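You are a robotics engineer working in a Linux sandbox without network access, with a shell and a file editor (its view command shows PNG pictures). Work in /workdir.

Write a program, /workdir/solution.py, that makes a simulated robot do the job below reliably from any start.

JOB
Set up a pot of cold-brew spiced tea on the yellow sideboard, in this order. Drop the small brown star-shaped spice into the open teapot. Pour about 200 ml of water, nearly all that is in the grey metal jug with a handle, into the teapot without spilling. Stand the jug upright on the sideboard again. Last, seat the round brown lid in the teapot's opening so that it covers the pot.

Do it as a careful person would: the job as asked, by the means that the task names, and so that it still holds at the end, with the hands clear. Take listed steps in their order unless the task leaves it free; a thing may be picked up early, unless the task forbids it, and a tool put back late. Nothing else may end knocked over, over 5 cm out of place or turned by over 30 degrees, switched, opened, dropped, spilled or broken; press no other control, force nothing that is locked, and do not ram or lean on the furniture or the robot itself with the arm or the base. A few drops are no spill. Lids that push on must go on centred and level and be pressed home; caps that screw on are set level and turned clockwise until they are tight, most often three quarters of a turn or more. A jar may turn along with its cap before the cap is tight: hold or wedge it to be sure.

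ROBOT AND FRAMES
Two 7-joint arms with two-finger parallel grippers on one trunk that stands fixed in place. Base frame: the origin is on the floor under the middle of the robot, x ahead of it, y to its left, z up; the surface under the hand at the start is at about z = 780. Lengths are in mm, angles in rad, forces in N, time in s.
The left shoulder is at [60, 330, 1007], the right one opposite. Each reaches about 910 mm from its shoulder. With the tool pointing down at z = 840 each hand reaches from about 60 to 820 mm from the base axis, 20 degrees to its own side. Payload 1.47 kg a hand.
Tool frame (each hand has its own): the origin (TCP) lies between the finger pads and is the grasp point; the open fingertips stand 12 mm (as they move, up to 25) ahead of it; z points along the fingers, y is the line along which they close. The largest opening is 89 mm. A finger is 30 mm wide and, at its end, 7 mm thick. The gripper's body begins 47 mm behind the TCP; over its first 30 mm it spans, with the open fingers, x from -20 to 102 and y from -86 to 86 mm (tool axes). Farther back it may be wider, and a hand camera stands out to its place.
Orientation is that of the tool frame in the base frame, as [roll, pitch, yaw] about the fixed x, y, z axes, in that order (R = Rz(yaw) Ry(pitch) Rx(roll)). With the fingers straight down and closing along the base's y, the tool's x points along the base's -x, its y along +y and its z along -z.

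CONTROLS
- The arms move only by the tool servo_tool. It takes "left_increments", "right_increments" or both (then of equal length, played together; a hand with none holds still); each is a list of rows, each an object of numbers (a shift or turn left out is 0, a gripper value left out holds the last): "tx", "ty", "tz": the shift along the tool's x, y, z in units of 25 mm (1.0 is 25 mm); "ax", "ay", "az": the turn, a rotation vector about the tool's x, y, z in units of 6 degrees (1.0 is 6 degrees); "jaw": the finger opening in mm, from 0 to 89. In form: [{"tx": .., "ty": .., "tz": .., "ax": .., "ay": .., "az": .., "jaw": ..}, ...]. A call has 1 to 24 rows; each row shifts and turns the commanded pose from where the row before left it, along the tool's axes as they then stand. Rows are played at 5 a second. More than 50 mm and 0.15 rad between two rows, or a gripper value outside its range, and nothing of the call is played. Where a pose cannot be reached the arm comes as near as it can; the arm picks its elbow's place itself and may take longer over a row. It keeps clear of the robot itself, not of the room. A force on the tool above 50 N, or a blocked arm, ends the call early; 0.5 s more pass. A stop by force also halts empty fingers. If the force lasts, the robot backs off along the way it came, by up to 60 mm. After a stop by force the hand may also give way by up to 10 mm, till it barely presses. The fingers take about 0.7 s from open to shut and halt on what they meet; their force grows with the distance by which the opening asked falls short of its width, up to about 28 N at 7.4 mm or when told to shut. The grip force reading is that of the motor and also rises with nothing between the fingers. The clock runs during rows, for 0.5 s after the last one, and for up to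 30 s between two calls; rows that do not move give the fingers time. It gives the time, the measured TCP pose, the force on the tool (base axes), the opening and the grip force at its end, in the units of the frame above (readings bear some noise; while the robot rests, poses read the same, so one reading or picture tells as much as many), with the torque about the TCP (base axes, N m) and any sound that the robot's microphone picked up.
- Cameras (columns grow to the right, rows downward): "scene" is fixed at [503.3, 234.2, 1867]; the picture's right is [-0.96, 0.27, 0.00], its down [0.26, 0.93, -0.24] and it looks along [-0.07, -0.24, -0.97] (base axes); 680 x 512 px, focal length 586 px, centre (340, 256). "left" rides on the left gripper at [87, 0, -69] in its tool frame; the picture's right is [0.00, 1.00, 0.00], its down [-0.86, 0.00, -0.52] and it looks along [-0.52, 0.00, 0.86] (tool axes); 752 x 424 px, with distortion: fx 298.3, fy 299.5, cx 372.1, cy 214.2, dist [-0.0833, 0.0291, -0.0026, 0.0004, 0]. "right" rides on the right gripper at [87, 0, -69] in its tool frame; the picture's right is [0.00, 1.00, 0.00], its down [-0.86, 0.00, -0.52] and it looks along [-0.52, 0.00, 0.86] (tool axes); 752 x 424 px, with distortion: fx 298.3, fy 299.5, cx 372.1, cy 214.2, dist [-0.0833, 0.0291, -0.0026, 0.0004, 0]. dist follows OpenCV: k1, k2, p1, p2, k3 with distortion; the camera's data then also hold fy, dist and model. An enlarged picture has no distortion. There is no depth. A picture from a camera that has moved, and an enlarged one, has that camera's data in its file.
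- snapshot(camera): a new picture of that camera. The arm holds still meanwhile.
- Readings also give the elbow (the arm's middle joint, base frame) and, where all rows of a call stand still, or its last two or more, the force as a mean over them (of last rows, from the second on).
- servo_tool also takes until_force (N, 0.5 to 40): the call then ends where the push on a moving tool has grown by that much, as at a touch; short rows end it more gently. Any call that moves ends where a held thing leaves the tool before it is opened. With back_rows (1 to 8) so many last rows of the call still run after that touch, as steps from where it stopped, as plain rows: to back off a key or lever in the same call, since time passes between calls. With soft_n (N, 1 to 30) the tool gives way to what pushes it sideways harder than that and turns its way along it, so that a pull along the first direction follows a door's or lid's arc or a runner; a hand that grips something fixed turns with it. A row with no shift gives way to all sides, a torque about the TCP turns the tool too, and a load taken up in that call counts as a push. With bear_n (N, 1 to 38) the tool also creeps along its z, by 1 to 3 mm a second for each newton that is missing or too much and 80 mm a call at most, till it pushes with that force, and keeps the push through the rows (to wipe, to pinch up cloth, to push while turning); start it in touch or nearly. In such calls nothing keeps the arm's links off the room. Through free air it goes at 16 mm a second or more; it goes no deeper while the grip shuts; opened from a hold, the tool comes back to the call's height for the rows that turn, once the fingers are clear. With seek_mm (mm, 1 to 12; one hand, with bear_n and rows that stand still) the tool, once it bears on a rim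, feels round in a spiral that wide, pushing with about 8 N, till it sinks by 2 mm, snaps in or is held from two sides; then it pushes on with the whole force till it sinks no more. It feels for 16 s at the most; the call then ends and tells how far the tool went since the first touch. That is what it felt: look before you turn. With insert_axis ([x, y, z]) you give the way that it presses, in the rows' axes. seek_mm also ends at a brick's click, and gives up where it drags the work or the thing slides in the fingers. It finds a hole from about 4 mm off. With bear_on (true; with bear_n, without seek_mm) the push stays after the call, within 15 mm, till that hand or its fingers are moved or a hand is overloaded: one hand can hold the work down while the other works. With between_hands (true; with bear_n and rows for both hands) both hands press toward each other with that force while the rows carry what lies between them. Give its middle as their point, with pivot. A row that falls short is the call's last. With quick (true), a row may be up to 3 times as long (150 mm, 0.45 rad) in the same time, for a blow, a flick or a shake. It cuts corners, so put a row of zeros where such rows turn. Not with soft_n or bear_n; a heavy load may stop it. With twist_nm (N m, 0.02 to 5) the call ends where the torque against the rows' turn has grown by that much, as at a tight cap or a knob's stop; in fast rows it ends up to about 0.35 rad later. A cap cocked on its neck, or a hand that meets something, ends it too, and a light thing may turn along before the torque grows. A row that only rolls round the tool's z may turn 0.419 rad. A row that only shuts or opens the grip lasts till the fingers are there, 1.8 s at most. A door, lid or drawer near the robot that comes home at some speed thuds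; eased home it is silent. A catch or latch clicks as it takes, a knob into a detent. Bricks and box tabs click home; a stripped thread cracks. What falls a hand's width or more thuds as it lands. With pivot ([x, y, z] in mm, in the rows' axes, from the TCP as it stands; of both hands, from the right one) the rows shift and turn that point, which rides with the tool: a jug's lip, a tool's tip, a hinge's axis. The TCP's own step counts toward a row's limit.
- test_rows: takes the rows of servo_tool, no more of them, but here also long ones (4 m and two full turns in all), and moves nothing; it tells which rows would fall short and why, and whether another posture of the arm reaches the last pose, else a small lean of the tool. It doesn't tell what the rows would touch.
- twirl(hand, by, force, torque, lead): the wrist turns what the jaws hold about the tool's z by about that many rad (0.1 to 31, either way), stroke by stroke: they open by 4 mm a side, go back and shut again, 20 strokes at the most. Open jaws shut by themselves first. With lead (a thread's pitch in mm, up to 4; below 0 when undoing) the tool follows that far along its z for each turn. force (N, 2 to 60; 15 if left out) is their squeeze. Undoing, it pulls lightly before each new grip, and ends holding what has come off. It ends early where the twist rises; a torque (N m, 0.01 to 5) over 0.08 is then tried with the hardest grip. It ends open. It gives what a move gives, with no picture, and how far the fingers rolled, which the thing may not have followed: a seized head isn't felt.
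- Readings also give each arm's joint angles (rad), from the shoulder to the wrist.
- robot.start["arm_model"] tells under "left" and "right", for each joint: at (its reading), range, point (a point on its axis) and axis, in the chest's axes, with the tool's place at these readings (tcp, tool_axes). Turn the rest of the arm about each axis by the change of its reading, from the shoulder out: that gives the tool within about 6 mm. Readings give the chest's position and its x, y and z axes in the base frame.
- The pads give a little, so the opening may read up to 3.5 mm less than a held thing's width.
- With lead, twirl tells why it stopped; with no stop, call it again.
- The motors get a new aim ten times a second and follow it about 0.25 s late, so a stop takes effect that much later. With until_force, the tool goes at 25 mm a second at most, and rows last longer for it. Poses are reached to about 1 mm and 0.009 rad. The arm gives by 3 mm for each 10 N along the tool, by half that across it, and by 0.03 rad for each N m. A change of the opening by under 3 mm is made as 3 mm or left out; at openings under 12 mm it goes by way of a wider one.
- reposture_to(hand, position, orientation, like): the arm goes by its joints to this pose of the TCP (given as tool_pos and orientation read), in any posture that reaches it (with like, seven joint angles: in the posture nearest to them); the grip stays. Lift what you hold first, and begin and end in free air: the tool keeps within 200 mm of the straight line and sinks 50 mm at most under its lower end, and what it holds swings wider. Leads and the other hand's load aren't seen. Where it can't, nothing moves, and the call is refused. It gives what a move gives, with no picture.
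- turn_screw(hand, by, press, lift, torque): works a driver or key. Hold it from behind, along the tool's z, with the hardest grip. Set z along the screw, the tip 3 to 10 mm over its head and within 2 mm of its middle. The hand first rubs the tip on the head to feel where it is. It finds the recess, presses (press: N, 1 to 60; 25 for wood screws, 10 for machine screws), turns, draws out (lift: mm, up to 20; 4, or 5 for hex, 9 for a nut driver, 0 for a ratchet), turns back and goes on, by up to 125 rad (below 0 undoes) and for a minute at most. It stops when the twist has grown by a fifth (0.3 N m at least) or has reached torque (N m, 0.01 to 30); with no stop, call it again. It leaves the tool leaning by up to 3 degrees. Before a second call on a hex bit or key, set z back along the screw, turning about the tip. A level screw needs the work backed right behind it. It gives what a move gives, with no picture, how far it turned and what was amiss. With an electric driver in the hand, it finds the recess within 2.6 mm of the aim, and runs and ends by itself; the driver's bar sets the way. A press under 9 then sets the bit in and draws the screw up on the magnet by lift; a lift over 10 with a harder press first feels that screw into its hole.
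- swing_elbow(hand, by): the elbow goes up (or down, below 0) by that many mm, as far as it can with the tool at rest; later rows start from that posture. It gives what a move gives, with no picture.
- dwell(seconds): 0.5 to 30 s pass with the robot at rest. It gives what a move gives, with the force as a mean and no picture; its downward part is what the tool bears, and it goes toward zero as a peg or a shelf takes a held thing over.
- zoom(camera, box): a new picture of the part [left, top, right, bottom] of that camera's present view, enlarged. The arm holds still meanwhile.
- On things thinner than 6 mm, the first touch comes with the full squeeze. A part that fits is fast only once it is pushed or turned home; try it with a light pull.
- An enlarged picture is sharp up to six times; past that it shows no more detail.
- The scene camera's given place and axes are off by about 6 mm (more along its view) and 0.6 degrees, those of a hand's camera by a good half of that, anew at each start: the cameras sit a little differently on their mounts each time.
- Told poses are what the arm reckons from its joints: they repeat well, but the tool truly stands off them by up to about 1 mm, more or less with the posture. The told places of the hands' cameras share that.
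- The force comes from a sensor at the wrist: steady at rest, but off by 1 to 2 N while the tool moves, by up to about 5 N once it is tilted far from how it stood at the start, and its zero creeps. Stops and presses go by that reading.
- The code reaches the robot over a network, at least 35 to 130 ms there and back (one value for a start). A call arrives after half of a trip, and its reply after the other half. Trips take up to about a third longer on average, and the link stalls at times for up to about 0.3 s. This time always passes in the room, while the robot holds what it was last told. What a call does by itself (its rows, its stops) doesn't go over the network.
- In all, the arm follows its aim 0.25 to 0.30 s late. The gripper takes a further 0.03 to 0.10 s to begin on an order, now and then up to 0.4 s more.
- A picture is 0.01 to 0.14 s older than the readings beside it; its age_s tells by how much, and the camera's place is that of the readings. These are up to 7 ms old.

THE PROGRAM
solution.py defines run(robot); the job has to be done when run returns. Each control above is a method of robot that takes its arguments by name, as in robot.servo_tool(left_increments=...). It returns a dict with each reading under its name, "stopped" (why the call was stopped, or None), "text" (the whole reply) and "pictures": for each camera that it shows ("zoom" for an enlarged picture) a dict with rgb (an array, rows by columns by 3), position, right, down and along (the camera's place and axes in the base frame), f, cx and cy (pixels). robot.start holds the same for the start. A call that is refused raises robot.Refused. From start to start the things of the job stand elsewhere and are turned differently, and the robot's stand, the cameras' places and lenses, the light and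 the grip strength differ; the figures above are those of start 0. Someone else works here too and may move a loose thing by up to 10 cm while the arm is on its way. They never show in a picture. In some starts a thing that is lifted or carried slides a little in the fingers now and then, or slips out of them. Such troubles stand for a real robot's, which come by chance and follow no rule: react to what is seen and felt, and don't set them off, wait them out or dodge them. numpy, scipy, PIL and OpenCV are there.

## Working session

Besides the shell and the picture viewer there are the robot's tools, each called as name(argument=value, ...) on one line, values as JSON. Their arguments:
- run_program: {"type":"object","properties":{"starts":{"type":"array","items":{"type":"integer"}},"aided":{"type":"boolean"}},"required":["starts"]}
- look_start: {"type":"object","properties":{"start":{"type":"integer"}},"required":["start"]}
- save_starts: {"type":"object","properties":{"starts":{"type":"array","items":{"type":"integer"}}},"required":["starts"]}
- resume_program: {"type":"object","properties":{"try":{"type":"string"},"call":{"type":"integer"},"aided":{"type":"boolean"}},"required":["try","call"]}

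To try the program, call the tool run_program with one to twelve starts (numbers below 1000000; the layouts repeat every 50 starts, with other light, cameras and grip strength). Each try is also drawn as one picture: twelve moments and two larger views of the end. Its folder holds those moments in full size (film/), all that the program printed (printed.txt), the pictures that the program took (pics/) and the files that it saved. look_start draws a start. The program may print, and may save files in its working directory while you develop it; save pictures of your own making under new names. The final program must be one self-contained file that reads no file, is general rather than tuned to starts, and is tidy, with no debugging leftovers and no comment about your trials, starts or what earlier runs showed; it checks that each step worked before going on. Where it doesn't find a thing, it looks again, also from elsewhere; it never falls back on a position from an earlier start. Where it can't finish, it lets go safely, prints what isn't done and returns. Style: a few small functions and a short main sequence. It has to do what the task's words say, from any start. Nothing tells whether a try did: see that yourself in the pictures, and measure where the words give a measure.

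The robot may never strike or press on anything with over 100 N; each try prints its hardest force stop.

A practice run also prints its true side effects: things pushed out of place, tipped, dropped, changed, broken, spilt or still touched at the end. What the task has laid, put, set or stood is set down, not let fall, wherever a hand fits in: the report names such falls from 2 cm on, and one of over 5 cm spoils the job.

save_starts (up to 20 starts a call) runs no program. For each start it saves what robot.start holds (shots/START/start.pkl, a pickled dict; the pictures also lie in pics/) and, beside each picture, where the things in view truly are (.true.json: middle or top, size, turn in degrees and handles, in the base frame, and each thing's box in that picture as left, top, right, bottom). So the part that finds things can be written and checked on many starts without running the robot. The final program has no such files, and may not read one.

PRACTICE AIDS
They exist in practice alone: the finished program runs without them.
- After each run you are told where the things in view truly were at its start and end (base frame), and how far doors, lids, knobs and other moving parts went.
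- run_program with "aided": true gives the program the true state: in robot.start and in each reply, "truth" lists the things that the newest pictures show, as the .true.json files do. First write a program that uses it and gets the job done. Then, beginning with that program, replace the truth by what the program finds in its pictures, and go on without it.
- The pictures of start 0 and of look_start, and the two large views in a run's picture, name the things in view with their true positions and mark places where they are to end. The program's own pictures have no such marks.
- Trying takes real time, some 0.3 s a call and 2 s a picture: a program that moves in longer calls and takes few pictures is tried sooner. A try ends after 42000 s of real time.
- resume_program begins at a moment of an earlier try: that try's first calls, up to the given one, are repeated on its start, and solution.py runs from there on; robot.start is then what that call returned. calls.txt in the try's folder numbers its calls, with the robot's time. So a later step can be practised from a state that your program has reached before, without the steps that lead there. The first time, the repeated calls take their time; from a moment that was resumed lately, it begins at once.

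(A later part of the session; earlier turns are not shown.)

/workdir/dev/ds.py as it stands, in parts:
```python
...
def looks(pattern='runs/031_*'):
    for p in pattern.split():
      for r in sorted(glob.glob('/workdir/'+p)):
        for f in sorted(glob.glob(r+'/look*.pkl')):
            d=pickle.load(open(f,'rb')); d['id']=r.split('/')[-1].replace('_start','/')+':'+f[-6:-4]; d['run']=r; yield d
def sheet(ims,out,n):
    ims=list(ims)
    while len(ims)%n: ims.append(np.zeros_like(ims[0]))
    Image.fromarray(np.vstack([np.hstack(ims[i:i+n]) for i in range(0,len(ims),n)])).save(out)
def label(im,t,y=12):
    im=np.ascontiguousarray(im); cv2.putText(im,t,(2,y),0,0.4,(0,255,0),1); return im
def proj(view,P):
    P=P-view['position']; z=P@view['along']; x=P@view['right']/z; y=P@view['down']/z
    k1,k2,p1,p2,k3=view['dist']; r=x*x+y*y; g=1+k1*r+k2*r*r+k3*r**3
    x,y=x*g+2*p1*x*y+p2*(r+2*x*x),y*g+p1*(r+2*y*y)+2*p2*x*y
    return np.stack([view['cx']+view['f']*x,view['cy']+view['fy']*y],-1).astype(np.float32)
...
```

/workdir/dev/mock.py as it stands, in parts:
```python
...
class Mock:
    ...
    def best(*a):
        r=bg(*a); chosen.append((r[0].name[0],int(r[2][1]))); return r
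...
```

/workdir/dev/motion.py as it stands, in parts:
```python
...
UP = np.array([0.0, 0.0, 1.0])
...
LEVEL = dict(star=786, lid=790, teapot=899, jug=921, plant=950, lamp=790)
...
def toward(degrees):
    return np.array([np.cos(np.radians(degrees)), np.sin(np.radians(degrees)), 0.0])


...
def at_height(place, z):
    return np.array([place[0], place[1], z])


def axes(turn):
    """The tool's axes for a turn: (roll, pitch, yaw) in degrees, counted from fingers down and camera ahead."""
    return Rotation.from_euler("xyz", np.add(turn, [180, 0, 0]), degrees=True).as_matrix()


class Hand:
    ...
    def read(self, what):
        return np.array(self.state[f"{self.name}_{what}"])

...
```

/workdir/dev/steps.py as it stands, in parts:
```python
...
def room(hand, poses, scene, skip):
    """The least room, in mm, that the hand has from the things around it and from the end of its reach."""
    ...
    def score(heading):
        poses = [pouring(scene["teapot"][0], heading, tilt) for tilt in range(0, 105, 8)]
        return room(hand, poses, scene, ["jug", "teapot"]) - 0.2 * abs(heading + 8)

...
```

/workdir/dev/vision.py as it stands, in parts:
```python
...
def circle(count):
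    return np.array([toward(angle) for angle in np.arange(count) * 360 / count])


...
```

```bash
cd /workdir; cat dev/steps.py
```

```text
def survey(hands, needed=()):
    """Looks down on the sideboard from two places, and from more while a needed thing is missing."""
    views = []
    for x, y in LOOKOUTS:
        hand = hands[y < 0]
        hand.jaw(0)
        hand.travel(np.array([x, y, 1170]), (0, -35, 0))
        views.append(hand.look())
        hand.park()
        if len(views) > 1:
            scene = read_scene(views)
            missing = [name for name in needed if name not in scene]
            if not missing:
                return scene
    raise Trouble(f"not found: {', '.join(missing)}")


def room(hand, poses, scene, skip):
    """The least room, in mm, that the hand has from the things around it and from the end of its reach."""
    posts = np.array([[*(place + out * toward(angle))[:2], radius, top] for name, (place, angle) in scene.items()
                      if name not in skip for out, radius, top in BULK[name]] + [[0, 0, 0, 0]])
    least = 35
    for place, turn in poses:
        balls = place + HAND[:, :3] @ axes(turn).T
        aside = np.linalg.norm(balls[:, None, :2] - posts[:, :2], axis=2) - posts[:, 2]
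        above = balls[:, None, 2] - posts[:, 3]
        least = min(least, (np.maximum(aside, above) - HAND[:, 3:]).min(), hand.slack(place, turn) + 10)
    return least


def best_grip(hands, scene, name, grip, pitches, delivery):
    """The hand, place and turn that take a thing from above and deliver it with the most room to spare."""
    options = []
    for hand, other in (hands, hands[::-1]):
        for pitch in pitches:
            for swing in range(-150, 151, 15):
                turn = (0, pitch, hand.bearing(scene[name][0]) + swing)
                place = grip(scene[name][0], turn)
                poses = [(place, turn), (at_height(place, hand.high), turn), delivery(hand, scene["teapot"][0], pitch)]
                apart = np.linalg.norm((place - other.home[0])[:2]) - 220
                score = min(room(hand, poses, scene, [name]), apart) - 0.8 * pitch - 0.01 * abs(swing) + 4 * hand.side
                options.append((score, hand, place, turn))
    return max(options, key=lambda option: option[0])[1:]


def close_in(hand, scene, name, place, turn, opening):
    """Comes down to just over a thing, correcting the aim by the hand's camera."""
    hand.jaw(opening)
    hand.travel(at_height(place, hand.high), turn)
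    for height in (min(150, hand.high - place[2]), 70):
        hand.go(place + height * UP, turn)
        spot = locate(hand.look(), name, scene[name][0], 20)
        require(spot is not None, f"the {name} is no longer where it was")
        place, scene[name] = place + spot - scene[name][0], (spot, scene[name][1])
    hand.go(place + height * UP, turn)
    return place


def put_back(hand, place, turn, opening, carry):
    """Sets what the hand holds down where it was taken, feeling for the sideboard, and lets go."""
    if np.linalg.norm((hand.pose()[0] - place)[:2]) > 10:
        hand.rise(carry)
        hand.go(at_height(place, carry), turn)
    hand.rise(min(hand.pose()[0][2], place[2] + 55))
    print('put back', hand.lower(place[2] - 16, step=4), hand.pose()[0] - place, hand.read('contact_force'))
    hand.jaw(opening)


def sight_teapot(hand, scene, offset, turn, move):
    """Finds the teapot's opening anew, with the hand standing so that its load is not in the way."""
    for shift in ([0, 0, 0], [-70, 0, 0], [0, 80, 0], [0, -80, 0]):
        spot = scene["teapot"][0] + shift
        for _ in range(3):
            move(spot - axes(turn) @ offset, turn)
            view = hand.look()
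            aim, spot = spot, locate(view, "teapot", spot, 130)
            if spot is None:
                break
            if np.linalg.norm(spot - aim) < 15:
                return spot, view
    raise Trouble("the teapot's opening was not found")


def spice_grip(star, turn):
    return star - axes(turn) @ [0.35 * turn[1], 0, 20]


def over_teapot(hand, opening, pitch=0):
    turn = (0, -20, hand.bearing(opening))
    return opening + 50 * UP - 22 * axes(turn)[:, 2], turn


def drop_spice(hands):
    scene = survey(hands, ("star", "teapot"))
    hand, place, turn = best_grip(hands, scene, "star", spice_grip, (0, 8, 16, 24), over_teapot)
    print('star', hand.name, np.array(turn))
    place = close_in(hand, scene, "star", place, turn, 50)
    require(not hand.lower(place[2] + 12, step=20), "the hand met something over the spice")
    hand.lower(place[2] - 12, step=3)
    hand.rise(hand.pose()[0][2] + 2)
    # The spice is brittle: shut in small steps, and only until it holds the fingers apart.
    asked = next((opening for opening in range(38, 22, -3) if hand.jaw(opening) > opening + 1.2), None)
    require(asked, "the fingers missed the spice")
    try:
        hand.rise(hand.high)
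        require(hand.width() > asked + 0.5, "the spice slipped out")
        opening, _ = sight_teapot(hand, scene, [0, 0, 190], over_teapot(hand, scene["teapot"][0])[1], hand.travel)
        above, lean = over_teapot(hand, opening)
        hand.go(above, lean)
        require(not hand.lower(above[2] - 52, step=15), "the fingers met the teapot")
        require(hand.width() > asked + 0.5, "the spice slipped out")
    except Trouble:
        if hand.width() > asked + 0.5:
            put_back(hand, place, turn, 45, hand.high)
        raise
    hand.jaw(42)
    hand.park()
    require("star" not in survey(hands), "the spice is still on the sideboard")


def pouring(opening, heading, tilt, slid=0):
    """The pose that holds the jug at this tilt with its lip over the opening and its foot above the teapot."""
    turn = np.array([-tilt, 0, heading + 90])
    out = np.interp(tilt, [0, 40, 60], [-210, -45, 3])
    up = np.interp(tilt, [0, 40, 60, 68, 88, 92, 104], [181, 150, 92, 61, 15, 15, 25])
    return opening + out * toward(heading) + up * UP - axes(turn) @ [0, -79, slid - 23], turn


def best_heading(hand, scene):
    """The way the jug is to pour: with room for the hand, and well off the forearm's line."""
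    def score(heading):
        poses = [pouring(scene["teapot"][0], heading, tilt) for tilt in range(0, 105, 8)]
        return room(hand, poses, scene, ["jug", "teapot"]) - 0.2 * abs(heading + 8)

    return max(hand.bearing(scene["teapot"][0]) - np.arange(20, 61, 5), key=score)


def best_pinch(hand, scene):
    """Where to pinch the jug's wall: on one of its facets, well away from the handle."""
    (rim, handle), options = scene["jug"], []
    for off in (-112.5, -90, -67.5, 67.5, 90, 112.5):
        place = rim + 37.5 * toward(handle + off) - 23 * UP
        swing = wrap(handle + off + 90 - hand.bearing(place))
        turn = (0, 0, hand.bearing(place) + swing)
        score = room(hand, [(place, turn), (at_height(place, JUG_CARRY), turn)], scene, ["jug"])
        options.append((score - 0.05 * abs(swing - 50) - 0.2 * abs(off) - 100 * (abs(swing) > 155), place, turn))
    return max(options, key=lambda option: option[0])[1:]


def jug_slide(hand, limit):
    """How far the jug has slid out of the fingers; too far, or a loose grip, is trouble."""
    rim = locate_held(hand, hand.look(), "jug", np.array([0, -37.5, -23]), np.eye(3))
    require(9 < hand.width() < 14 and rim is not None and rim[2] + 23 < limit, "the jug is not firmly in the fingers")
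    return rim[2] + 23


def tip_jug(hand, opening, heading, poured):
    """Pours in one even sweep, as a halting stream sprays, and notes the weight that left the jug."""
    def tip(end, count):
        tilts = np.linspace(abs(hand.pose()[1][0]), end, count + 1)[1:]
        hand.follow([pouring(opening, heading, tilt, slid) for tilt in tilts], step=40, swing=7)

    slid = jug_slide(hand, 12)
    try:
        tip(60, 24)
        for end in (92, 102):
            slid = jug_slide(hand, 20)
            tip(60, 1)
            before = hand.weigh(2)
            tip(end, 24)
            hand.weigh(1.5)
            tip(60, 8)
            poured.append(before - hand.weigh(2))
            print('POURED', poured, 'slid', slid)
            if sum(poured) > 1.7:
                break
    finally:
        tip(0, 20)


def pour_water(hands, poured):
    scene = survey(hands, ("jug", "teapot"))
    if sum(poured) > 1.4:
        return
    hand = hands[1]
    heading = best_heading(hand, scene)
    place, turn = best_pinch(hand, scene)
    print('heading', round(heading), 'pinch', np.array(turn), 'handle', scene['jug'][1])
    place = close_in(hand, scene, "jug", place, turn, 36)
    require(not hand.lower(place[2], step=20, force=6), "the fingers met the jug")
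    hand.jaw(0)
    try:
        hand.rise(place[2] + 20, step=7)
        jug_slide(hand, 12)
        hand.rise(JUG_CARRY, step=15)
        opening, _ = sight_teapot(hand, scene, [-10, 135, 150], (0, 0, heading + 90), partial(hand.go, step=20))
        tip_jug(hand, opening, heading, poured)
    finally:
        put_back(hand, place, turn, 36, JUG_CARRY)
    hand.rise(hand.high)
    require(locate(hand.look(), "jug", scene["jug"][0], 30) is not None, "the jug is not standing in its place")
    require(sum(poured) > 1.4, "too little water left the jug")


def lid_grip(lid, turn):
    return lid + 24 * UP - 16 * axes(turn)[:, 2]


def seating(hand, opening, pitch):
    """The pose that holds the lid level, 40 mm over its seat; a leaning hand leans back toward its shoulder."""
    turn = (0, pitch, hand.bearing(opening) - (150 * hand.side if pitch else 0))
    return lid_grip(opening + 40 * UP, turn), turn


def sink_lid(hand, above, turn):
    """Lowers the lid till it touches, there and then round about, until it goes all the way into the opening."""
    for shift in [0] + [4.5 * toward(angle) for angle in range(0, 360, 60)]:
        hand.go(above + shift - 18 * UP, turn)
        touched = hand.lower(above[2] - 48, step=3)
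        print('seat', hand.pose()[0][2] - above[2] + 40, hand.read('contact_force'))
        require(touched and hand.width() > 15, "the lid did not meet the teapot")
        if abs(hand.pose()[0][2] - above[2] + 40) < 3.5:
            return
        hand.rise(above[2] - 18)
    raise Trouble("the lid did not sink into the opening")


def seat_lid(hands):
    scene = survey(hands, ("lid", "teapot"))
    hand, place, turn = best_grip(hands, scene, "lid", lid_grip, (0, 8, 16), seating)
    print('lid', hand.name, np.array(turn))
    place = close_in(hand, scene, "lid", place, turn, 45)
    require(not hand.lower(place[2], step=20), "the fingers met the lid")
    hand.jaw(0)
    overlook = (0, -20, hand.bearing(scene["teapot"][0]))
    try:
        hand.rise(place[2] + 25, step=8)
        require(15 < hand.width() < 24, "the lid is not in the fingers")
        hand.rise(hand.high)
        opening, view = sight_teapot(hand, scene, [48, 0, 200], overlook, hand.travel)
        offset = locate_held(hand, view, "lid", (scene["lid"][0] - place) @ axes(turn), axes(turn).T)
        require(hand.width() > 15 and offset is not None, "the lid is not square in the fingers")
        above, level = seating(hand, opening, turn[1])
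        above = at_height(opening - axes(level) @ offset, above[2])
        hand.travel(above + 30 * UP, level)
        sink_lid(hand, above, level)
    except Trouble:
        if hand.width() > 10:
            put_back(hand, place, turn, 45, hand.high)
        raise
    hand.jaw(45)
    hand.rise(above[2] + 30)
    hand.travel(opening - axes(overlook) @ [20, 0, 160], overlook)
    require(locate(hand.look(), "teapot", opening, 20) is None, "the teapot is still open")


def attempt(hands, step):
    """Tries a step a few times, with the hands drawn back before and after; tells whether it was done."""
    for _ in range(4):
        try:
            try:
                for hand in hands:
                    hand.park()
                step(hands)
                return True
            finally:
                for hand in hands:
                    hand.park()
        except (Trouble, hands[0].robot.Refused) as trouble:
            print(f"Trouble: {trouble}")
    return False


def run(robot):
    hands = [Hand(robot, "left"), Hand(robot, "right")]
    steps = {"dropping the spice into the teapot": drop_spice,
             "pouring the water and standing the jug up again": partial(pour_water, poured=[]),
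             "seating the lid": seat_lid}
    for done, step in enumerate(steps.values()):
        if not attempt(hands, step):
            print("Not done:", "; ".join(list(steps)[done:]))
            return
```

```bash
cd /workdir; cat dev/ds.py; echo ----; cat dev/ev3.py; echo ----; cat dev/ev4.py; echo ----; cat dev/ev5.py; echo ----; cat dev/mock.py; echo ---; cat dev/mockmany.py; ls runs | head -100; df -h . | tail -1
```

```text
import pickle,glob,numpy as np,cv2
from PIL import Image
np.set_printoptions(precision=2,suppress=True,linewidth=200)
def looks(pattern='runs/031_*'):
    for p in pattern.split():
      for r in sorted(glob.glob('/workdir/'+p)):
        for f in sorted(glob.glob(r+'/look*.pkl')):
            d=pickle.load(open(f,'rb')); d['id']=r.split('/')[-1].replace('_start','/')+':'+f[-6:-4]; d['run']=r; yield d
def sheet(ims,out,n):
    ims=list(ims)
    while len(ims)%n: ims.append(np.zeros_like(ims[0]))
    Image.fromarray(np.vstack([np.hstack(ims[i:i+n]) for i in range(0,len(ims),n)])).save(out)
def label(im,t,y=12):
    im=np.ascontiguousarray(im); cv2.putText(im,t,(2,y),0,0.4,(0,255,0),1); return im
def proj(view,P):
    P=P-view['position']; z=P@view['along']; x=P@view['right']/z; y=P@view['down']/z
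    k1,k2,p1,p2,k3=view['dist']; r=x*x+y*y; g=1+k1*r+k2*r*r+k3*r**3
    x,y=x*g+2*p1*x*y+p2*(r+2*x*x),y*g+p1*(r+2*y*y)+2*p2*x*y
    return np.stack([view['cx']+view['f']*x,view['cy']+view['fy']*y],-1).astype(np.float32)
def patch(view,c,half,step,A=np.eye(3),img=None):
    g=np.arange(-half,half+step/2,step); P=c+g[:,None,None]*A[:,0]+g[None,:,None]*A[:,1]
    return cv2.remap(view['rgb'] if img is None else img,proj(view,P),None,cv2.INTER_LINEAR)
----
import sys,time; sys.path.insert(0,'/workdir/dev')
from ds import *
exec(open('/workdir/dev/motion.py').read()+open('/workdir/dev/vision.py').read())
R={}
for d in looks(sys.argv[1]):
    by=d['by']
    if by in('survey','jug_slide'): continue
    v=colours(d['view'])
    n=d['name'] if by=='close_in' else 'teapot' if by in('sight_teapot','seat_lid','drop_spice') else 'jug'
    if by=='seat_lid' and d['width']<30: continue
    c=d['true'][n][0]; reach=130 if by=='sight_teapot' else 25
    S=sorted(sightings(v,n,c+[6,-7,0],(reach,reach)),key=lambda s:-s[0])
    key=by+' '+n+' '+(d['up'] if by=='sight_teapot' else '%d'%(round((d['pose'][0][2]-c[2])/40)*40) if by=='close_in' else '')
    if not S:
        R.setdefault(key,[]).append([np.nan]*4)
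        if by!='seat_lid': print('MISS',d['id'],key,likeness(v,n,fit_edge(v,n,c,(8,8,6))[0][None]),fit_edge(v,n,c,(8,8,6))[1])
        continue
    s,A,B=S[0]; col=likeness(v,n,B[None])[0]
    if len(S)>1 and np.linalg.norm(S[1][1]-A)>10: print('second',d['id'],key,S[1][:2])
    R.setdefault(key,[]).append([col,s/col,np.linalg.norm((A-c)[:2]),np.linalg.norm((B-c)[:2])])
for k,r in sorted(R.items()):
    r=np.array(r); print(k,len(r),'none',np.isnan(r[:,0]).sum(),end=' ')
    if np.isnan(r[:,0]).all(): print(); continue
    print('colour',np.nanpercentile(r[:,0],[0,50]),'edge',np.nanpercentile(r[:,1],[0,50]),'errA',np.nanpercentile(r[:,2],[50,90,100]),'errB',np.nanpercentile(r[:,3],[50,90,100]))
----
import sys,time; sys.path.insert(0,'/workdir/dev')
from ds import *
exec(open('/workdir/dev/motion.py').read()+open('/workdir/dev/vision.py').read())
import itertools
R={'jug':[],'teapot':[],'plant':[]}
D=[d for d in looks(sys.argv[1]) if d['by']=='survey']
for a,b in zip(D,D[1:]):
    if not(a['hand']=='left' and b['hand']=='right' and a['run']==b['run']) or a['true']['jug'][2]>5: continue
    V=[colours(d['view']) for d in (a,b)]
    for n in R:
        c,ang=b['true'][n][:2]
        S=[(max(sightings(v,n,c,(25,25) if n!='plant' else (150,100)),key=lambda s:s[0],default=None),v) for v in V]
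        S=[(s,v) for s,v in S if s]
        if not S: print('none',n,a['id']); continue
        best=max(S,key=lambda x:x[0][0])[0][1]
        if n=='plant': R[n].append((best-c)[:2]); continue
        f=sum(handle_fit(v,n,s[1]) for s,v in S); f=np.convolve(np.r_[f[-4:],f,f[:4]],np.ones(9)/9,'valid')
        k=f.argmax(); e=wrap(k-ang) if n=='jug' else wrap(2*(k-ang))/2
        rest=f[np.abs(wrap(np.arange(360)-k))>25].max()
        R[n].append((e,f[k]/len(S),rest/len(S),len(S),np.linalg.norm((best-c)[:2])))
        if abs(e)>6 or (n=='jug' and rest>0.7*f[k]): print(n,a['id'],np.array(R[n][-1]))
for n,r in R.items(): print(n,len(r)); print(np.percentile(np.array(r),[0,5,50,95,100],axis=0).T)
----
import sys,time; sys.path.insert(0,'/workdir/dev')
from ds import *
exec(open('/workdir/dev/motion.py').read()+open('/workdir/dev/vision.py').read())
PATTERN['star']=[(3,'brown'),(8,'brown'),(21,'yellow')]
def fit_points(view,place,reach):
    for step in (1.5,0.5):
        places=place+grid(reach,step)
        shade=sample(view,'tones',places[:,None]+13*circle(48))[...,1]
        fit=abs(np.fft.rfft(shade)[:,8])/24
        place,reach=places[fit.argmax()],np.minimum(reach,1.5)
    return place,fit.max()
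T=[];F=[]
for d in looks(sys.argv[1]):
    if not(d['by']=='survey' or d['name']=='star'): continue
    v=colours(d['view']); c=d['true']['star'][0]
    there=abs(c[2]-786)<3 and np.linalg.norm((c-d['true']['teapot'][0])[:2])>60
    places=np.array([460,10,786])+grid((260,440,0),5); fit=likeness(v,'star',places)
    for _ in range(5):
        rough=places[fit.argmax()]; fit[np.linalg.norm(places-rough,axis=1)<35]=0
        p,e=fit_points(v,rough,(6,6,0)); col=likeness(v,'star',p[None])[0]; err=np.linalg.norm((p-c)[:2])
        (T if there and err<14 else F).append((col,e,err,d['by']=='survey',d['id'],p))
im=np.full((600,600,3),255,np.uint8); im[::60]=200; im[:,::60]=200
for S,k in((F,(255,0,0)),(T,(0,0,255))):
    for c in S: cv2.circle(im,(int(c[0]*590),599-int(c[1]*599)),2,k if c[3] or S is F else (0,160,0),-1)
sheet([im],'/tmp/a.png',1)
print(len(T),np.percentile([t[2] for t in T if not t[3]],[50,90,100]))
for t in sorted(T,key=lambda t:t[1])[:6]: print('true',t)
for t in sorted([f for f in F if f[0]>.3],key=lambda t:-t[1])[:6]: print('false',t)
----
"""offline kinematic run of the steps: clearances of the right arm to the lamp"""
import sys,pickle,numpy as np
sys.path.insert(0,'/workdir/dev')
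import data
from armview import Kin,clear,body
from scipy.spatial.transform import Rotation as Rot
def build(files=('motion','steps'),patch=''):
    G={}
    exec(''.join(open(f'/workdir/dev/{f}.py').read() for f in files)+'\n'+patch,G)
    G['print']=lambda *a,**k:None; G['require']=lambda *a:None
    return G
class Mock:
    class Refused(Exception): pass
    def __init__(s,start,scene):
        s.start=dict(start); s.K={h:Kin(start,h) for h in ('left','right')}; s.q={h:np.array(start[h+'_joint angles']) for h in s.K}
        s.scene=scene; s.log=[]; s.short=[]; s.w={h:88 for h in s.K}; s.start.update(s.reply())
    def reply(s):
        o={'stopped':None,'t':0}
        for h,K in s.K.items():
            p,R,P,A=K.fk(s.q[h]); o.update({h+'_tool_pos':p,h+'_orientation':Rot.from_matrix(R).as_euler('xyz'),h+'_joint angles':s.q[h],h+'_grip_width':s.w[h],h+'_contact_force':[0,0,0],h+'_gripper_force':0,h+'_mean force':[0,0,0],h+'_elbow':P[3]})
        return o
    def note(s,h):
        f=sys._getframe(2); ch=[]
        while f and len(ch)<8: ch.append(f.f_code.co_name); f=f.f_back
        ch=[c for c in ch if c not in ('play','follow','go','servo_tool','run','<module>','simulate')]
        s.log.append((h,s.q[h].copy(),ch[:3]))
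    def servo_tool(s,**k):
        h='left' if 'left_increments' in k else 'right'; K=s.K[h]; p,R=K.fk(s.q[h])[:2]
        for r in k[h+'_increments']:
            if 'jaw' in r: s.w[h]=max(r['jaw'],11)+2; continue
            t=R@(np.array([r['tx'],r['ty'],r['tz']])*25); v=np.radians(np.array([r['ax'],r['ay'],r['az']])*6)
            for a in (0.5,1):
                q=K.ik(p+a*t,R@Rot.from_rotvec(a*v).as_matrix(),s.q[h])
                if q is None: s.note(h); s.short.append((h,p+a*t,s.log[-1][2],np.degrees(s.q[h])))
                else: s.q[h]=q
            p,R=p+t,R@Rot.from_rotvec(v).as_matrix(); s.note(h)
        return s.reply()
    def swing_elbow(s,hand,by):
        K=s.K[hand]; p,R=K.fk(s.q[hand])[:2]
        for _ in range(60):
            q=s.q[hand]; P0,_,pts,ax=K.fk(q); n=np.linalg.svd(np.vstack([np.cross(ax,P0-pts).T/300,ax.T]))[2][-1]
            c=[K.ik(p,R,q+d*n) for d in (0.05,-0.05)]; c=[x for x in c if x is not None]
            b=max(c,key=lambda x:K.fk(x)[2][3][2])
            if K.fk(b)[2][3][2]<=pts[3][2]+0.05: break
            s.q[hand]=b; s.note(hand)
        return s.reply()
    def reposture_to(s,hand,position,orientation,like):
        K=s.K[hand]; R=Rot.from_euler('xyz',orientation).as_matrix(); q=K.ik(np.array(position),R,np.array(like),300)
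        if q is None: s.short.append((hand,np.array(position),'reposture')); raise s.Refused()
        q0=s.q[hand]; a=K.fk(q0)[0]; b=np.array(position)
        for u in np.linspace(0,1,int(np.abs(q-q0).max()/0.08)+2)[1:]:
            s.q[hand]=q0+u*(q-q0); s.note(hand); p=K.fk(s.q[hand])[0]; s.sink=max(getattr(s,'sink',0),min(a[2],b[2])-p[2])
        return s.reply()
    def dwell(s,**k):
        s.f=getattr(s,'f',0)+1.1; o=s.reply(); o['right_mean force']=[0,0,s.f]; return o
    def snapshot(s,camera): return {'pictures':{camera:None}}
def scene_of(t,LEVEL):
    ang=dict(jug=t['handle'],teapot=t['potyaw'])
    return {k:(np.array([t[k][0],t[k][1],LEVEL[k]],float),ang.get(k,0)) for k in LEVEL}
def simulate(G,start,scene):
    R=Mock(start,scene); G['read_scene']=lambda *a:dict(scene); G['locate']=lambda v,n,*a:scene[n][0]
    G['locate_held']=lambda h,v,n,c,p:c; G['sink_lid']=lambda h,a,t:h.lower(a[2]-40,3); G['TRUE']={'lid':[0,0,0]}; chosen=[]
    bg=G.setdefault('_bg',G['best_grip'])
    def best(*a):
        r=bg(*a); chosen.append((r[0].name[0],int(r[2][1]))); return r
    G['best_grip']=best
    try: G['run'](R)
    except G['Trouble']: pass
    worst=min(((min(c[:3]),c,q,ch) for h,q,ch in R.log if h=='right' for c in [clear(R.K[h],q,scene['lamp'][0])]),key=lambda e:e[0])
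    return R,worst,chosen
if __name__=='__main__':
    G=build(patch=open(sys.argv[1]).read() if len(sys.argv)>1 else '')
    for s in range(30):
        d,t=data.load(s); R,w,ch=simulate(G,d,scene_of(t,G['LEVEL']))
        print(s,ch,'%.0f'%w[0],np.array(w[1][:3]),w[1][3][int(np.argmin(w[1][:3]))],R.K['right'].fk(w[2])[0],np.degrees(w[2][:3]),w[3],'SHORT' if R.short else '',*R.short[:1],flush=True)
---
import sys; sys.path.insert(0,'/workdir/dev')
from mock import *
def layouts(n,seed=0):
    rng=np.random.default_rng(seed); base=[data.load(s) for s in range(30)]
    for i in range(n):
        d,t=base[i%30]; t={k:np.array(v,float) if np.ndim(v) else v for k,v in t.items()}
        if i>=30:
            while True:
                u={k:np.array(v,float) if np.ndim(v) else v for k,v in t.items()}
                for k in ('jug','teapot','star','lid'): u[k][:2]+=rng.uniform(-50,50,2)
                u['handle']=rng.choice([0,180,-90,-90,90])+rng.normal()*12; u['potyaw']=rng.uniform(-180,180)
                D=lambda a,b:np.linalg.norm((u[a]-u[b])[:2]); xs=t['board'][0]
                if D('jug','lamp')>194 and D('jug','teapot')>150 and D('lid','teapot')>130 and D('star','teapot')>130 and D('star','jug')>105 and D('lid','jug')>125 and D('star','lid')>85 and D('lid','plant')>130 and D('star','plant')>115 and D('teapot','plant')>200 and D('star','lamp')>200 and u['teapot'][0]<min(670,xs+135) and u['teapot'][1]<125 and min(u[k][0] for k in ('jug','star','lid'))>xs-222: break
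            t=u; d=base[rng.integers(30)][0] if False else d
        yield i,d,t
def evaluate(G,n=90,show=20):
    cl=[];flips=0;short=0; split=[]; sink=[]
    for i,d,t in layouts(n):
        R,w,ch=simulate(G,d,scene_of(t,G['LEVEL'])); m=max(abs(np.degrees(q[2])) for h,q,c in R.log); cl.append(w[0]); flips+=m>100; short+=bool(R.short); split.append(m); sink.append(getattr(R,'sink',0))
        if w[0]<show or m>100 or R.short:
            print(i,ch,'%.0f'%w[0],np.array(w[1][:3]),w[1][3][int(np.argmin(w[1][:3]))],R.K['right'].fk(w[2])[0],np.degrees(w[2][:3]),w[3],'q3max %.0f'%m,max(R.log,key=lambda e:abs(e[1][2]))[::2] if m>100 else '','SHORT' if R.short else '',*R.short[:1],flush=True)
    print('clear pct',np.percentile(cl,[0,5,10,25,50]),'flips',flips,'short',short,'q3',np.percentile(split,[50,90,100]),'sink',np.percentile(sink,[50,90,100]))
if __name__=='__main__':
    evaluate(build(patch=open(sys.argv[1]).read() if len(sys.argv)>1 and sys.argv[1]!='-' else ''),int(sys.argv[2]) if len(sys.argv)>2 else 90)
003_start12
004_start1
005_start1
006_start1
007_start1
008_start1
009_start12
010_start20
011_start0
011_start17
012_start0
012_start17
013_start0
014_start0
015_start0
016_start0
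017_start0
018_start0
018_start12
019_start12
020_start17
021_start12
021_start17
022_start17
023_start17
024_start17
025_start17
026_start1
026_start2
026_start3
026_start5
026_start6
026_start8
027_start54
027_start57
027_start59
027_start60
027_start61
027_start63
027_start64
027_start65
027_start66
027_start68
027_start69
027_start70
028_start65
029_start15
030_start65
030_start73
031_start50
031_start62
031_start67
031_start71
031_start72
031_start73
031_start74
031_start75
031_start76
031_start77
031_start78
031_start79
032_start77
033_start77
/dev/vda        252G  3.0G   79G   4% /
```

```bash
cd /workdir; cat > /tmp/v.py <<'E'
import sys; sys.path.insert(0,'/workdir/dev')
from ds import *
exec(open('/workdir/dev/motion.py').read()+open('/workdir/dev/vision.py').read())
ims=[]
for d in looks('runs/031_start62 runs/031_start73 runs/031_start77'):
    if d['by']!='jug_slide': continue
    p,t=d['pose']; A=axes(t); im=d['view']['rgb'].copy()
    s=((d['true']['jug'][3]-p)@A)
    for r in (39,42.3):
        P=p+(np.array([0,-37.5,s[2]-48-23])+r*circle(60))@A.T
        for u in proj(d['view'],P): cv2.circle(im,(int(u[0]),int(u[1])),1,(255,0,0),-1)
    ims.append(label(im,d['id']+str(s)+str(t)))
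print(len(ims)); sheet(ims[:6],'/tmp/a.png',2)
E
python3 /tmp/v.py
```

```text
9
```

View /tmp/a.png

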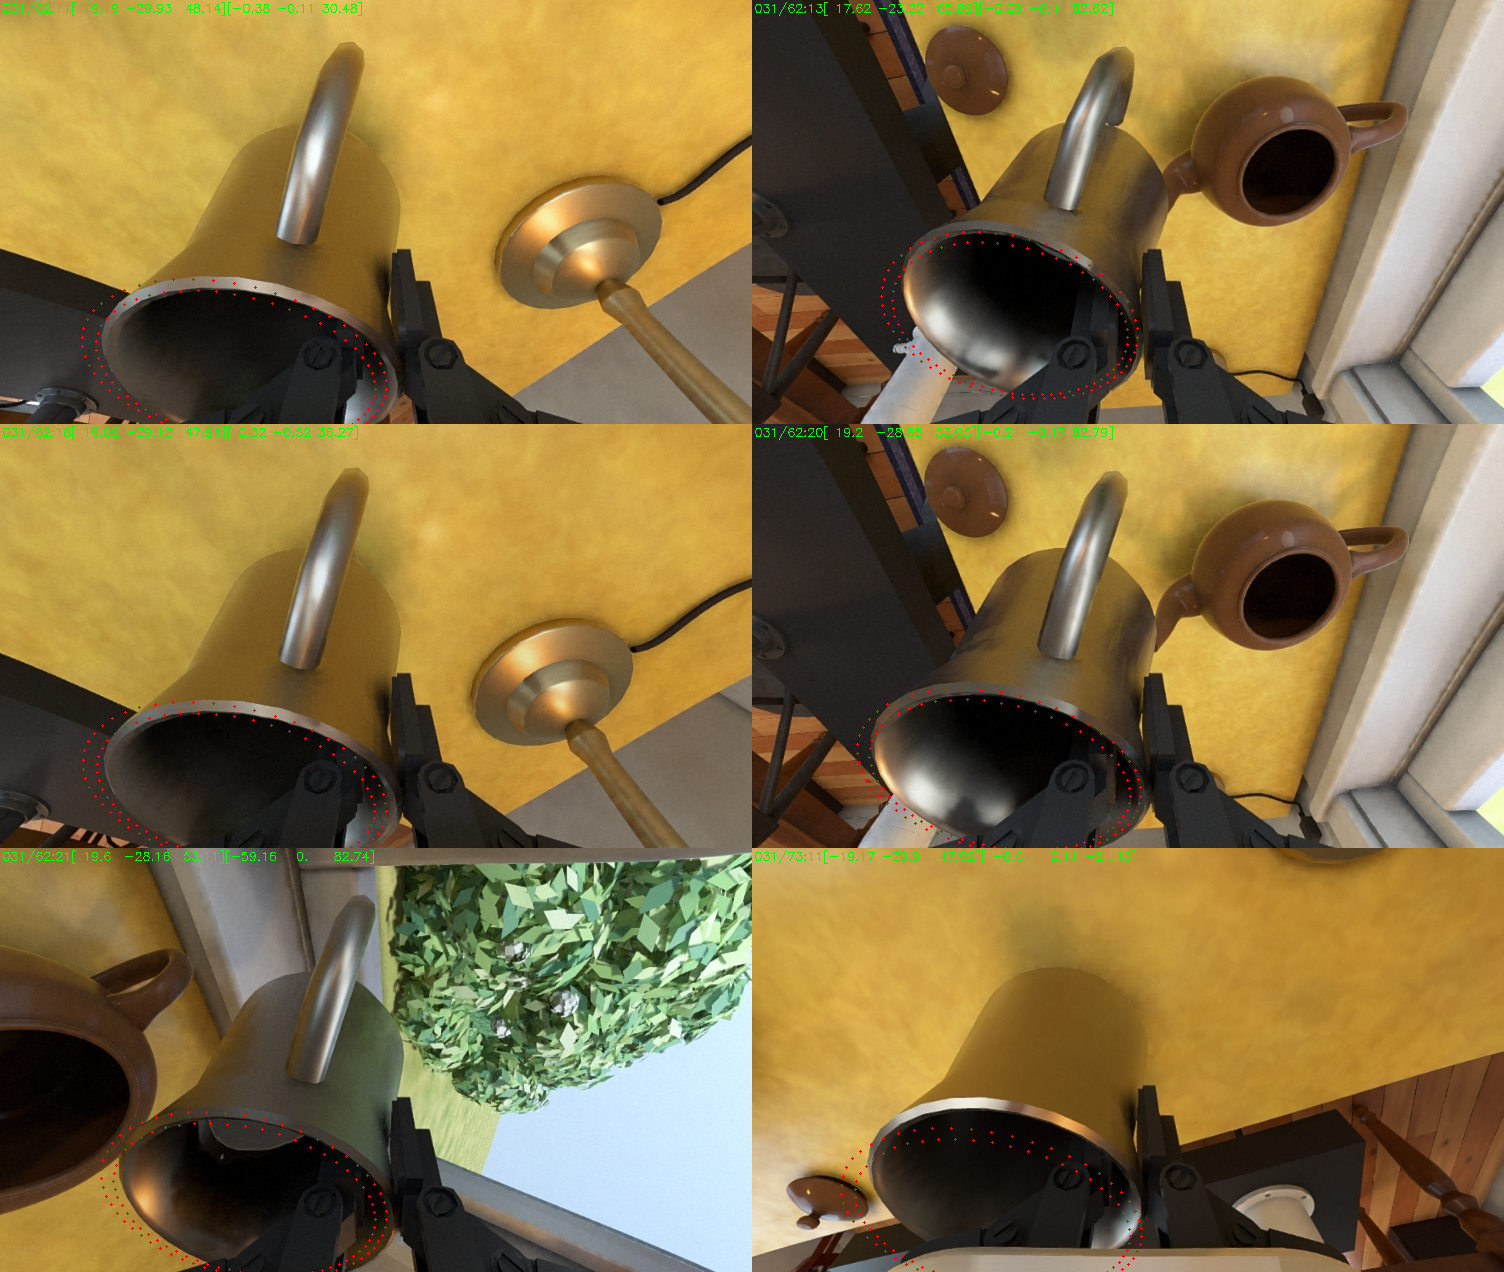

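```bash
cd /workdir; cp dev/vision.py dev/vision_old.py; cat > dev/vision.py <<'E'


# The colours met on circles around each thing's middle, as (radius, colour), and the radii of its sharp edges.
PATTERN = dict(star=[(3, "brown"), (8, "brown"), (21, "yellow")],
               lid=[(20, "brown"), (37, "brown"), (49, "yellow")],
               teapot=[(33, "dull"), (42, "brown")],
               jug=[(25, "dull"), (36, "grey"), (48, "yellow")],
               plant=[(10, "green"), (25, "green"), (40, "green")],
               lamp=[(45, "brass"), (63, "brass"), (78, "yellow")])
EDGES = dict(lid=[43], teapot=[38.5], jug=[39, 42.3], plant=[45], lamp=[70])
# How well colours and outline have to fit for a thing to count as found.
SURE = dict(star=(0.68, 0.09), lid=(0.15, 0.5), teapot=(0.55, 0.65), jug=(0.25, 0.64), plant=(0.5, 0), lamp=(0.25, 0.35))


def colours(view):
    """Adds to a picture its tones, relative to the sideboard's yellow, and a map of each colour that matters."""
    def over(tone, level):
        return np.clip(0.5 + 8 * (tone - level), 0, 1)

    rgb = cv2.GaussianBlur(view["rgb"].astype(np.float32), (0, 0), 0.7)
    yellowness = rgb[..., 1] - rgb[..., 2]
    tones = np.log((rgb + 8) / (np.median(rgb[yellowness >= np.percentile(yellowness, 85)], axis=0) + 8))
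    red, blue, dark = tones[..., 0] - tones[..., 1], tones[..., 2] - tones[..., 1], -tones[..., 1]
    yellow = over(np.where(dark < 0.1, 0.6, 0.35), blue) * over(0.75, dark) * over(0.18, abs(red))
    grey = over(0.05, red) * over(blue, 0.42) * over(red, -0.35) * (1 - yellow)
    brown = over(red, 0.04) * over(dark, 0.45) * over(1.7, dark) * over(np.maximum(blue, red), 0.17)
    brass = over(dark, 0.25) * over(1, dark) * over(0.2, abs(red)) * over(0.65, blue) * over(blue, 0.1)
    return dict(view, tones=tones, yellow=yellow, grey=grey, dull=np.maximum(grey, over(dark, 1.45)), brown=brown,
                green=over(-0.35, red), brass=brass)


def sample(view, layer, points):
    """What a layer of the picture shows at these points in the room."""
    camera = np.float32([view["right"], view["down"], view["along"]])
    x, y, z = np.moveaxis(np.float32(points - view["position"]) @ camera.T, -1, 0)
    x, y = x / np.maximum(z, 1), y / np.maximum(z, 1)
    k1, k2, p1, p2, _ = map(float, view["dist"])
    r = x * x + y * y
    x, y = (x * (1 + k1 * r + k2 * r * r) + 2 * p1 * x * y + p2 * (r + 2 * x * x),
            y * (1 + k1 * r + k2 * r * r) + 2 * p2 * x * y + p1 * (r + 2 * y * y))
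    return cv2.remap(view[layer], view["cx"] + view["f"] * x, view["cy"] + view["fy"] * y, cv2.INTER_LINEAR)


def contrast(view, these, those):
    return np.tanh(2 * np.linalg.norm(sample(view, "tones", these) - sample(view, "tones", those), axis=-1))


def circle(count):
    return np.array([toward(angle) for angle in np.arange(count) * 360 / count])


def grid(reach, step):
    return np.stack(np.meshgrid(*(np.arange(-span, span + 0.1, step) for span in reach)), axis=-1).reshape(-1, 3)


def likeness(view, name, places):
    return np.prod([sample(view, colour, places[:, None] + radius * circle(20)).mean(axis=1)
                    for radius, colour in PATTERN[name]], axis=0)


def fit_outline(view, name, place, reach, plane=np.eye(3)):
    """The middle, within reach along the plane's axes, around which round edges or the spice's eight points show best."""
    ring = circle(60) @ plane.T
    for step, half in ((2, 2), (0.5, 1.2)):
        places = (place + grid(reach, step) @ plane.T)[:, None]
        if name == "star":
            fit = abs(np.fft.rfft(sample(view, "tones", places + 13 * ring)[..., 1])[:, 8]) / 30
        else:
            fit = np.mean([contrast(view, places + (radius - half) * ring, places + (radius + half) * ring)
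                           for radius in EDGES[name]], axis=(0, 2))
        place, reach = places[fit.argmax(), 0], np.minimum(reach, 2)
    return place, fit.max()


def sightings(view, name, near, reach):
    """The places around `near` where a picture shows this thing, each with a score."""
    places = at_height(near, LEVEL[name]) + grid((*reach, 0), 5)
    fit = likeness(view, name, places)
    for _ in range(5):
        rough = places[fit.argmax()]
        fit[np.linalg.norm(places - rough, axis=1) < 35] = 0
        place, outline = fit_outline(view, name, rough, (6, 6, 0) if name == "star" else (8, 8, 6))
        colour, ray = likeness(view, name, place[None])[0], place - view["position"]
        if colour > SURE[name][0] and outline > SURE[name][1]:
            yield colour * outline, place + ray * (LEVEL[name] - place[2]) / ray[2]


def locate(views, name, near, reach):
    found = [sighting for view in views for sighting in sightings(view, name, near, np.broadcast_to(reach, 2))]
    return max(found, key=lambda sighting: sighting[0])[1] if found else None


def handle_fit(view, name, place):
    """For each whole degree, how well the picture shows the jug's handle, or the teapot's spout and handle, there."""
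    out = circle(360)[:, None]
    if name == "teapot":
        reach, drop = np.array([[-118, -105, -95, 85, 100, 115], [14, 36, 59, 24, 27, 55]])[..., None]
        return sample(view, "brown", place + reach * out - drop * UP).mean(axis=1)
    bend = np.radians(np.arange(-60, 76, 9))[:, None]
    spoke = np.cos(bend) * out + np.sin(bend) * UP
    bow = place - 68 * UP + 47 * out + 42 * spoke
    aside = np.cross(np.cos(bend) * UP - np.sin(bend) * out, bow - view["position"])
    aside *= 8 / np.linalg.norm(aside, axis=-1, keepdims=True)
    return np.minimum(contrast(view, bow, bow + aside), contrast(view, bow, bow - aside)).mean(axis=1)
E
cat > dev/ev6.py <<'E'
import sys,time; sys.path.insert(0,'/workdir/dev')
from ds import *
exec(open('/workdir/dev/motion.py').read()+open('/workdir/dev/vision.py').read())
D=[d for d in looks(sys.argv[1]) if d['by']=='survey']
R={n:[] for n in LEVEL}; t0=time.time(); k=0
for a,b in zip(D,D[1:]):
    if not(a['hand']=='left' and b['hand']=='right' and a['run']==b['run']): continue
    V=[colours(d['view']) for d in (a,b)]; T=b['true']; k+=1
    for n in LEVEL:
        c=T[n][0]; there=abs(c[2]-LEVEL[n])<5 and not(n=='star' and (np.linalg.norm((c-T['teapot'][0])[:2])>60)<1) 
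        p=locate(V,n,(475,-40),(325,520))
        if p is None:
            if there and (n!='star' or n in a['seen'] or n in b['seen']): print('MISS',n,a['id'],c)
        elif np.linalg.norm((p-c)[:2])>(20 if n!='plant' else 40): print('WRONG',n,a['id'],p,c)
        else: R[n].append(np.linalg.norm((p-c)[:2]))
print(k,(time.time()-t0)/k)
for n,r in R.items(): print(n,len(r),np.percentile(r,[50,90,100]))
E
python3 dev/ev6.py 'runs/030_* runs/031_*'
```

```text
MISS star 031/50:00 [ 292. -200.  786.]
MISS lid 031/77:12 [282. 199. 790.]
MISS lid 031/77:14 [282. 199. 790.]
MISS lid 031/77:16 [282. 199. 790.]
MISS lid 031/77:18 [282. 199. 790.]
MISS lid 031/77:20 [282. 199. 790.]
MISS lid 031/77:22 [282. 199. 790.]
MISS lid 031/77:24 [282. 199. 790.]
MISS lid 031/77:26 [282. 199. 790.]
MISS lid 031/77:28 [282. 199. 790.]
74 1.1899170875549316
star 17 [ 4.53  7.9  10.26]
lid 65 [ 4.44  7.46 10.59]
teapot 74 [3.08 6.61 8.03]
jug 65 [4.43 6.12 7.88]
plant 74 [12.6  20.89 35.57]
lamp 74 [ 5.58  9.97 10.87]
```

```bash
cd /workdir; cat > /tmp/v.py <<'E'
import sys; sys.path.insert(0,'/workdir/dev')
from ds import *
exec(open('/workdir/dev/motion.py').read()+open('/workdir/dev/vision.py').read())
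ims=[]
for d in looks('runs/031_start50 runs/031_start77'):
    if d['id'] in('031/50:00','031/50:01','031/77:12','031/77:13'):
        v=colours(d['view']); n='star' if '50' in d['id'] else 'lid'; c=d['true'][n][0]
        p,o=fit_outline(v,n,c,(6,6,0) if n=='star' else (8,8,6)); print(d['id'],p-c,o,likeness(v,n,p[None]))
        im=d['view']['rgb'].copy(); u=proj(d['view'],c); cv2.circle(im,(int(u[0]),int(u[1])),40,(255,0,0),1)
        ims.append(label(im,d['id']))
sheet(ims,'/tmp/a.png',2)
E
python3 /tmp/v.py
```

```text
031/50:00 [3.5 7.5 0. ] 0.20901598 [0.47]
031/50:01 [0. 2. 0.] 0.09035268 [0.]
031/77:12 [ 5.5  1.5 -7.5] 0.31994691 [0.]
031/77:13 [-1. -2. -4.] 0.5079195 [0.04]
```

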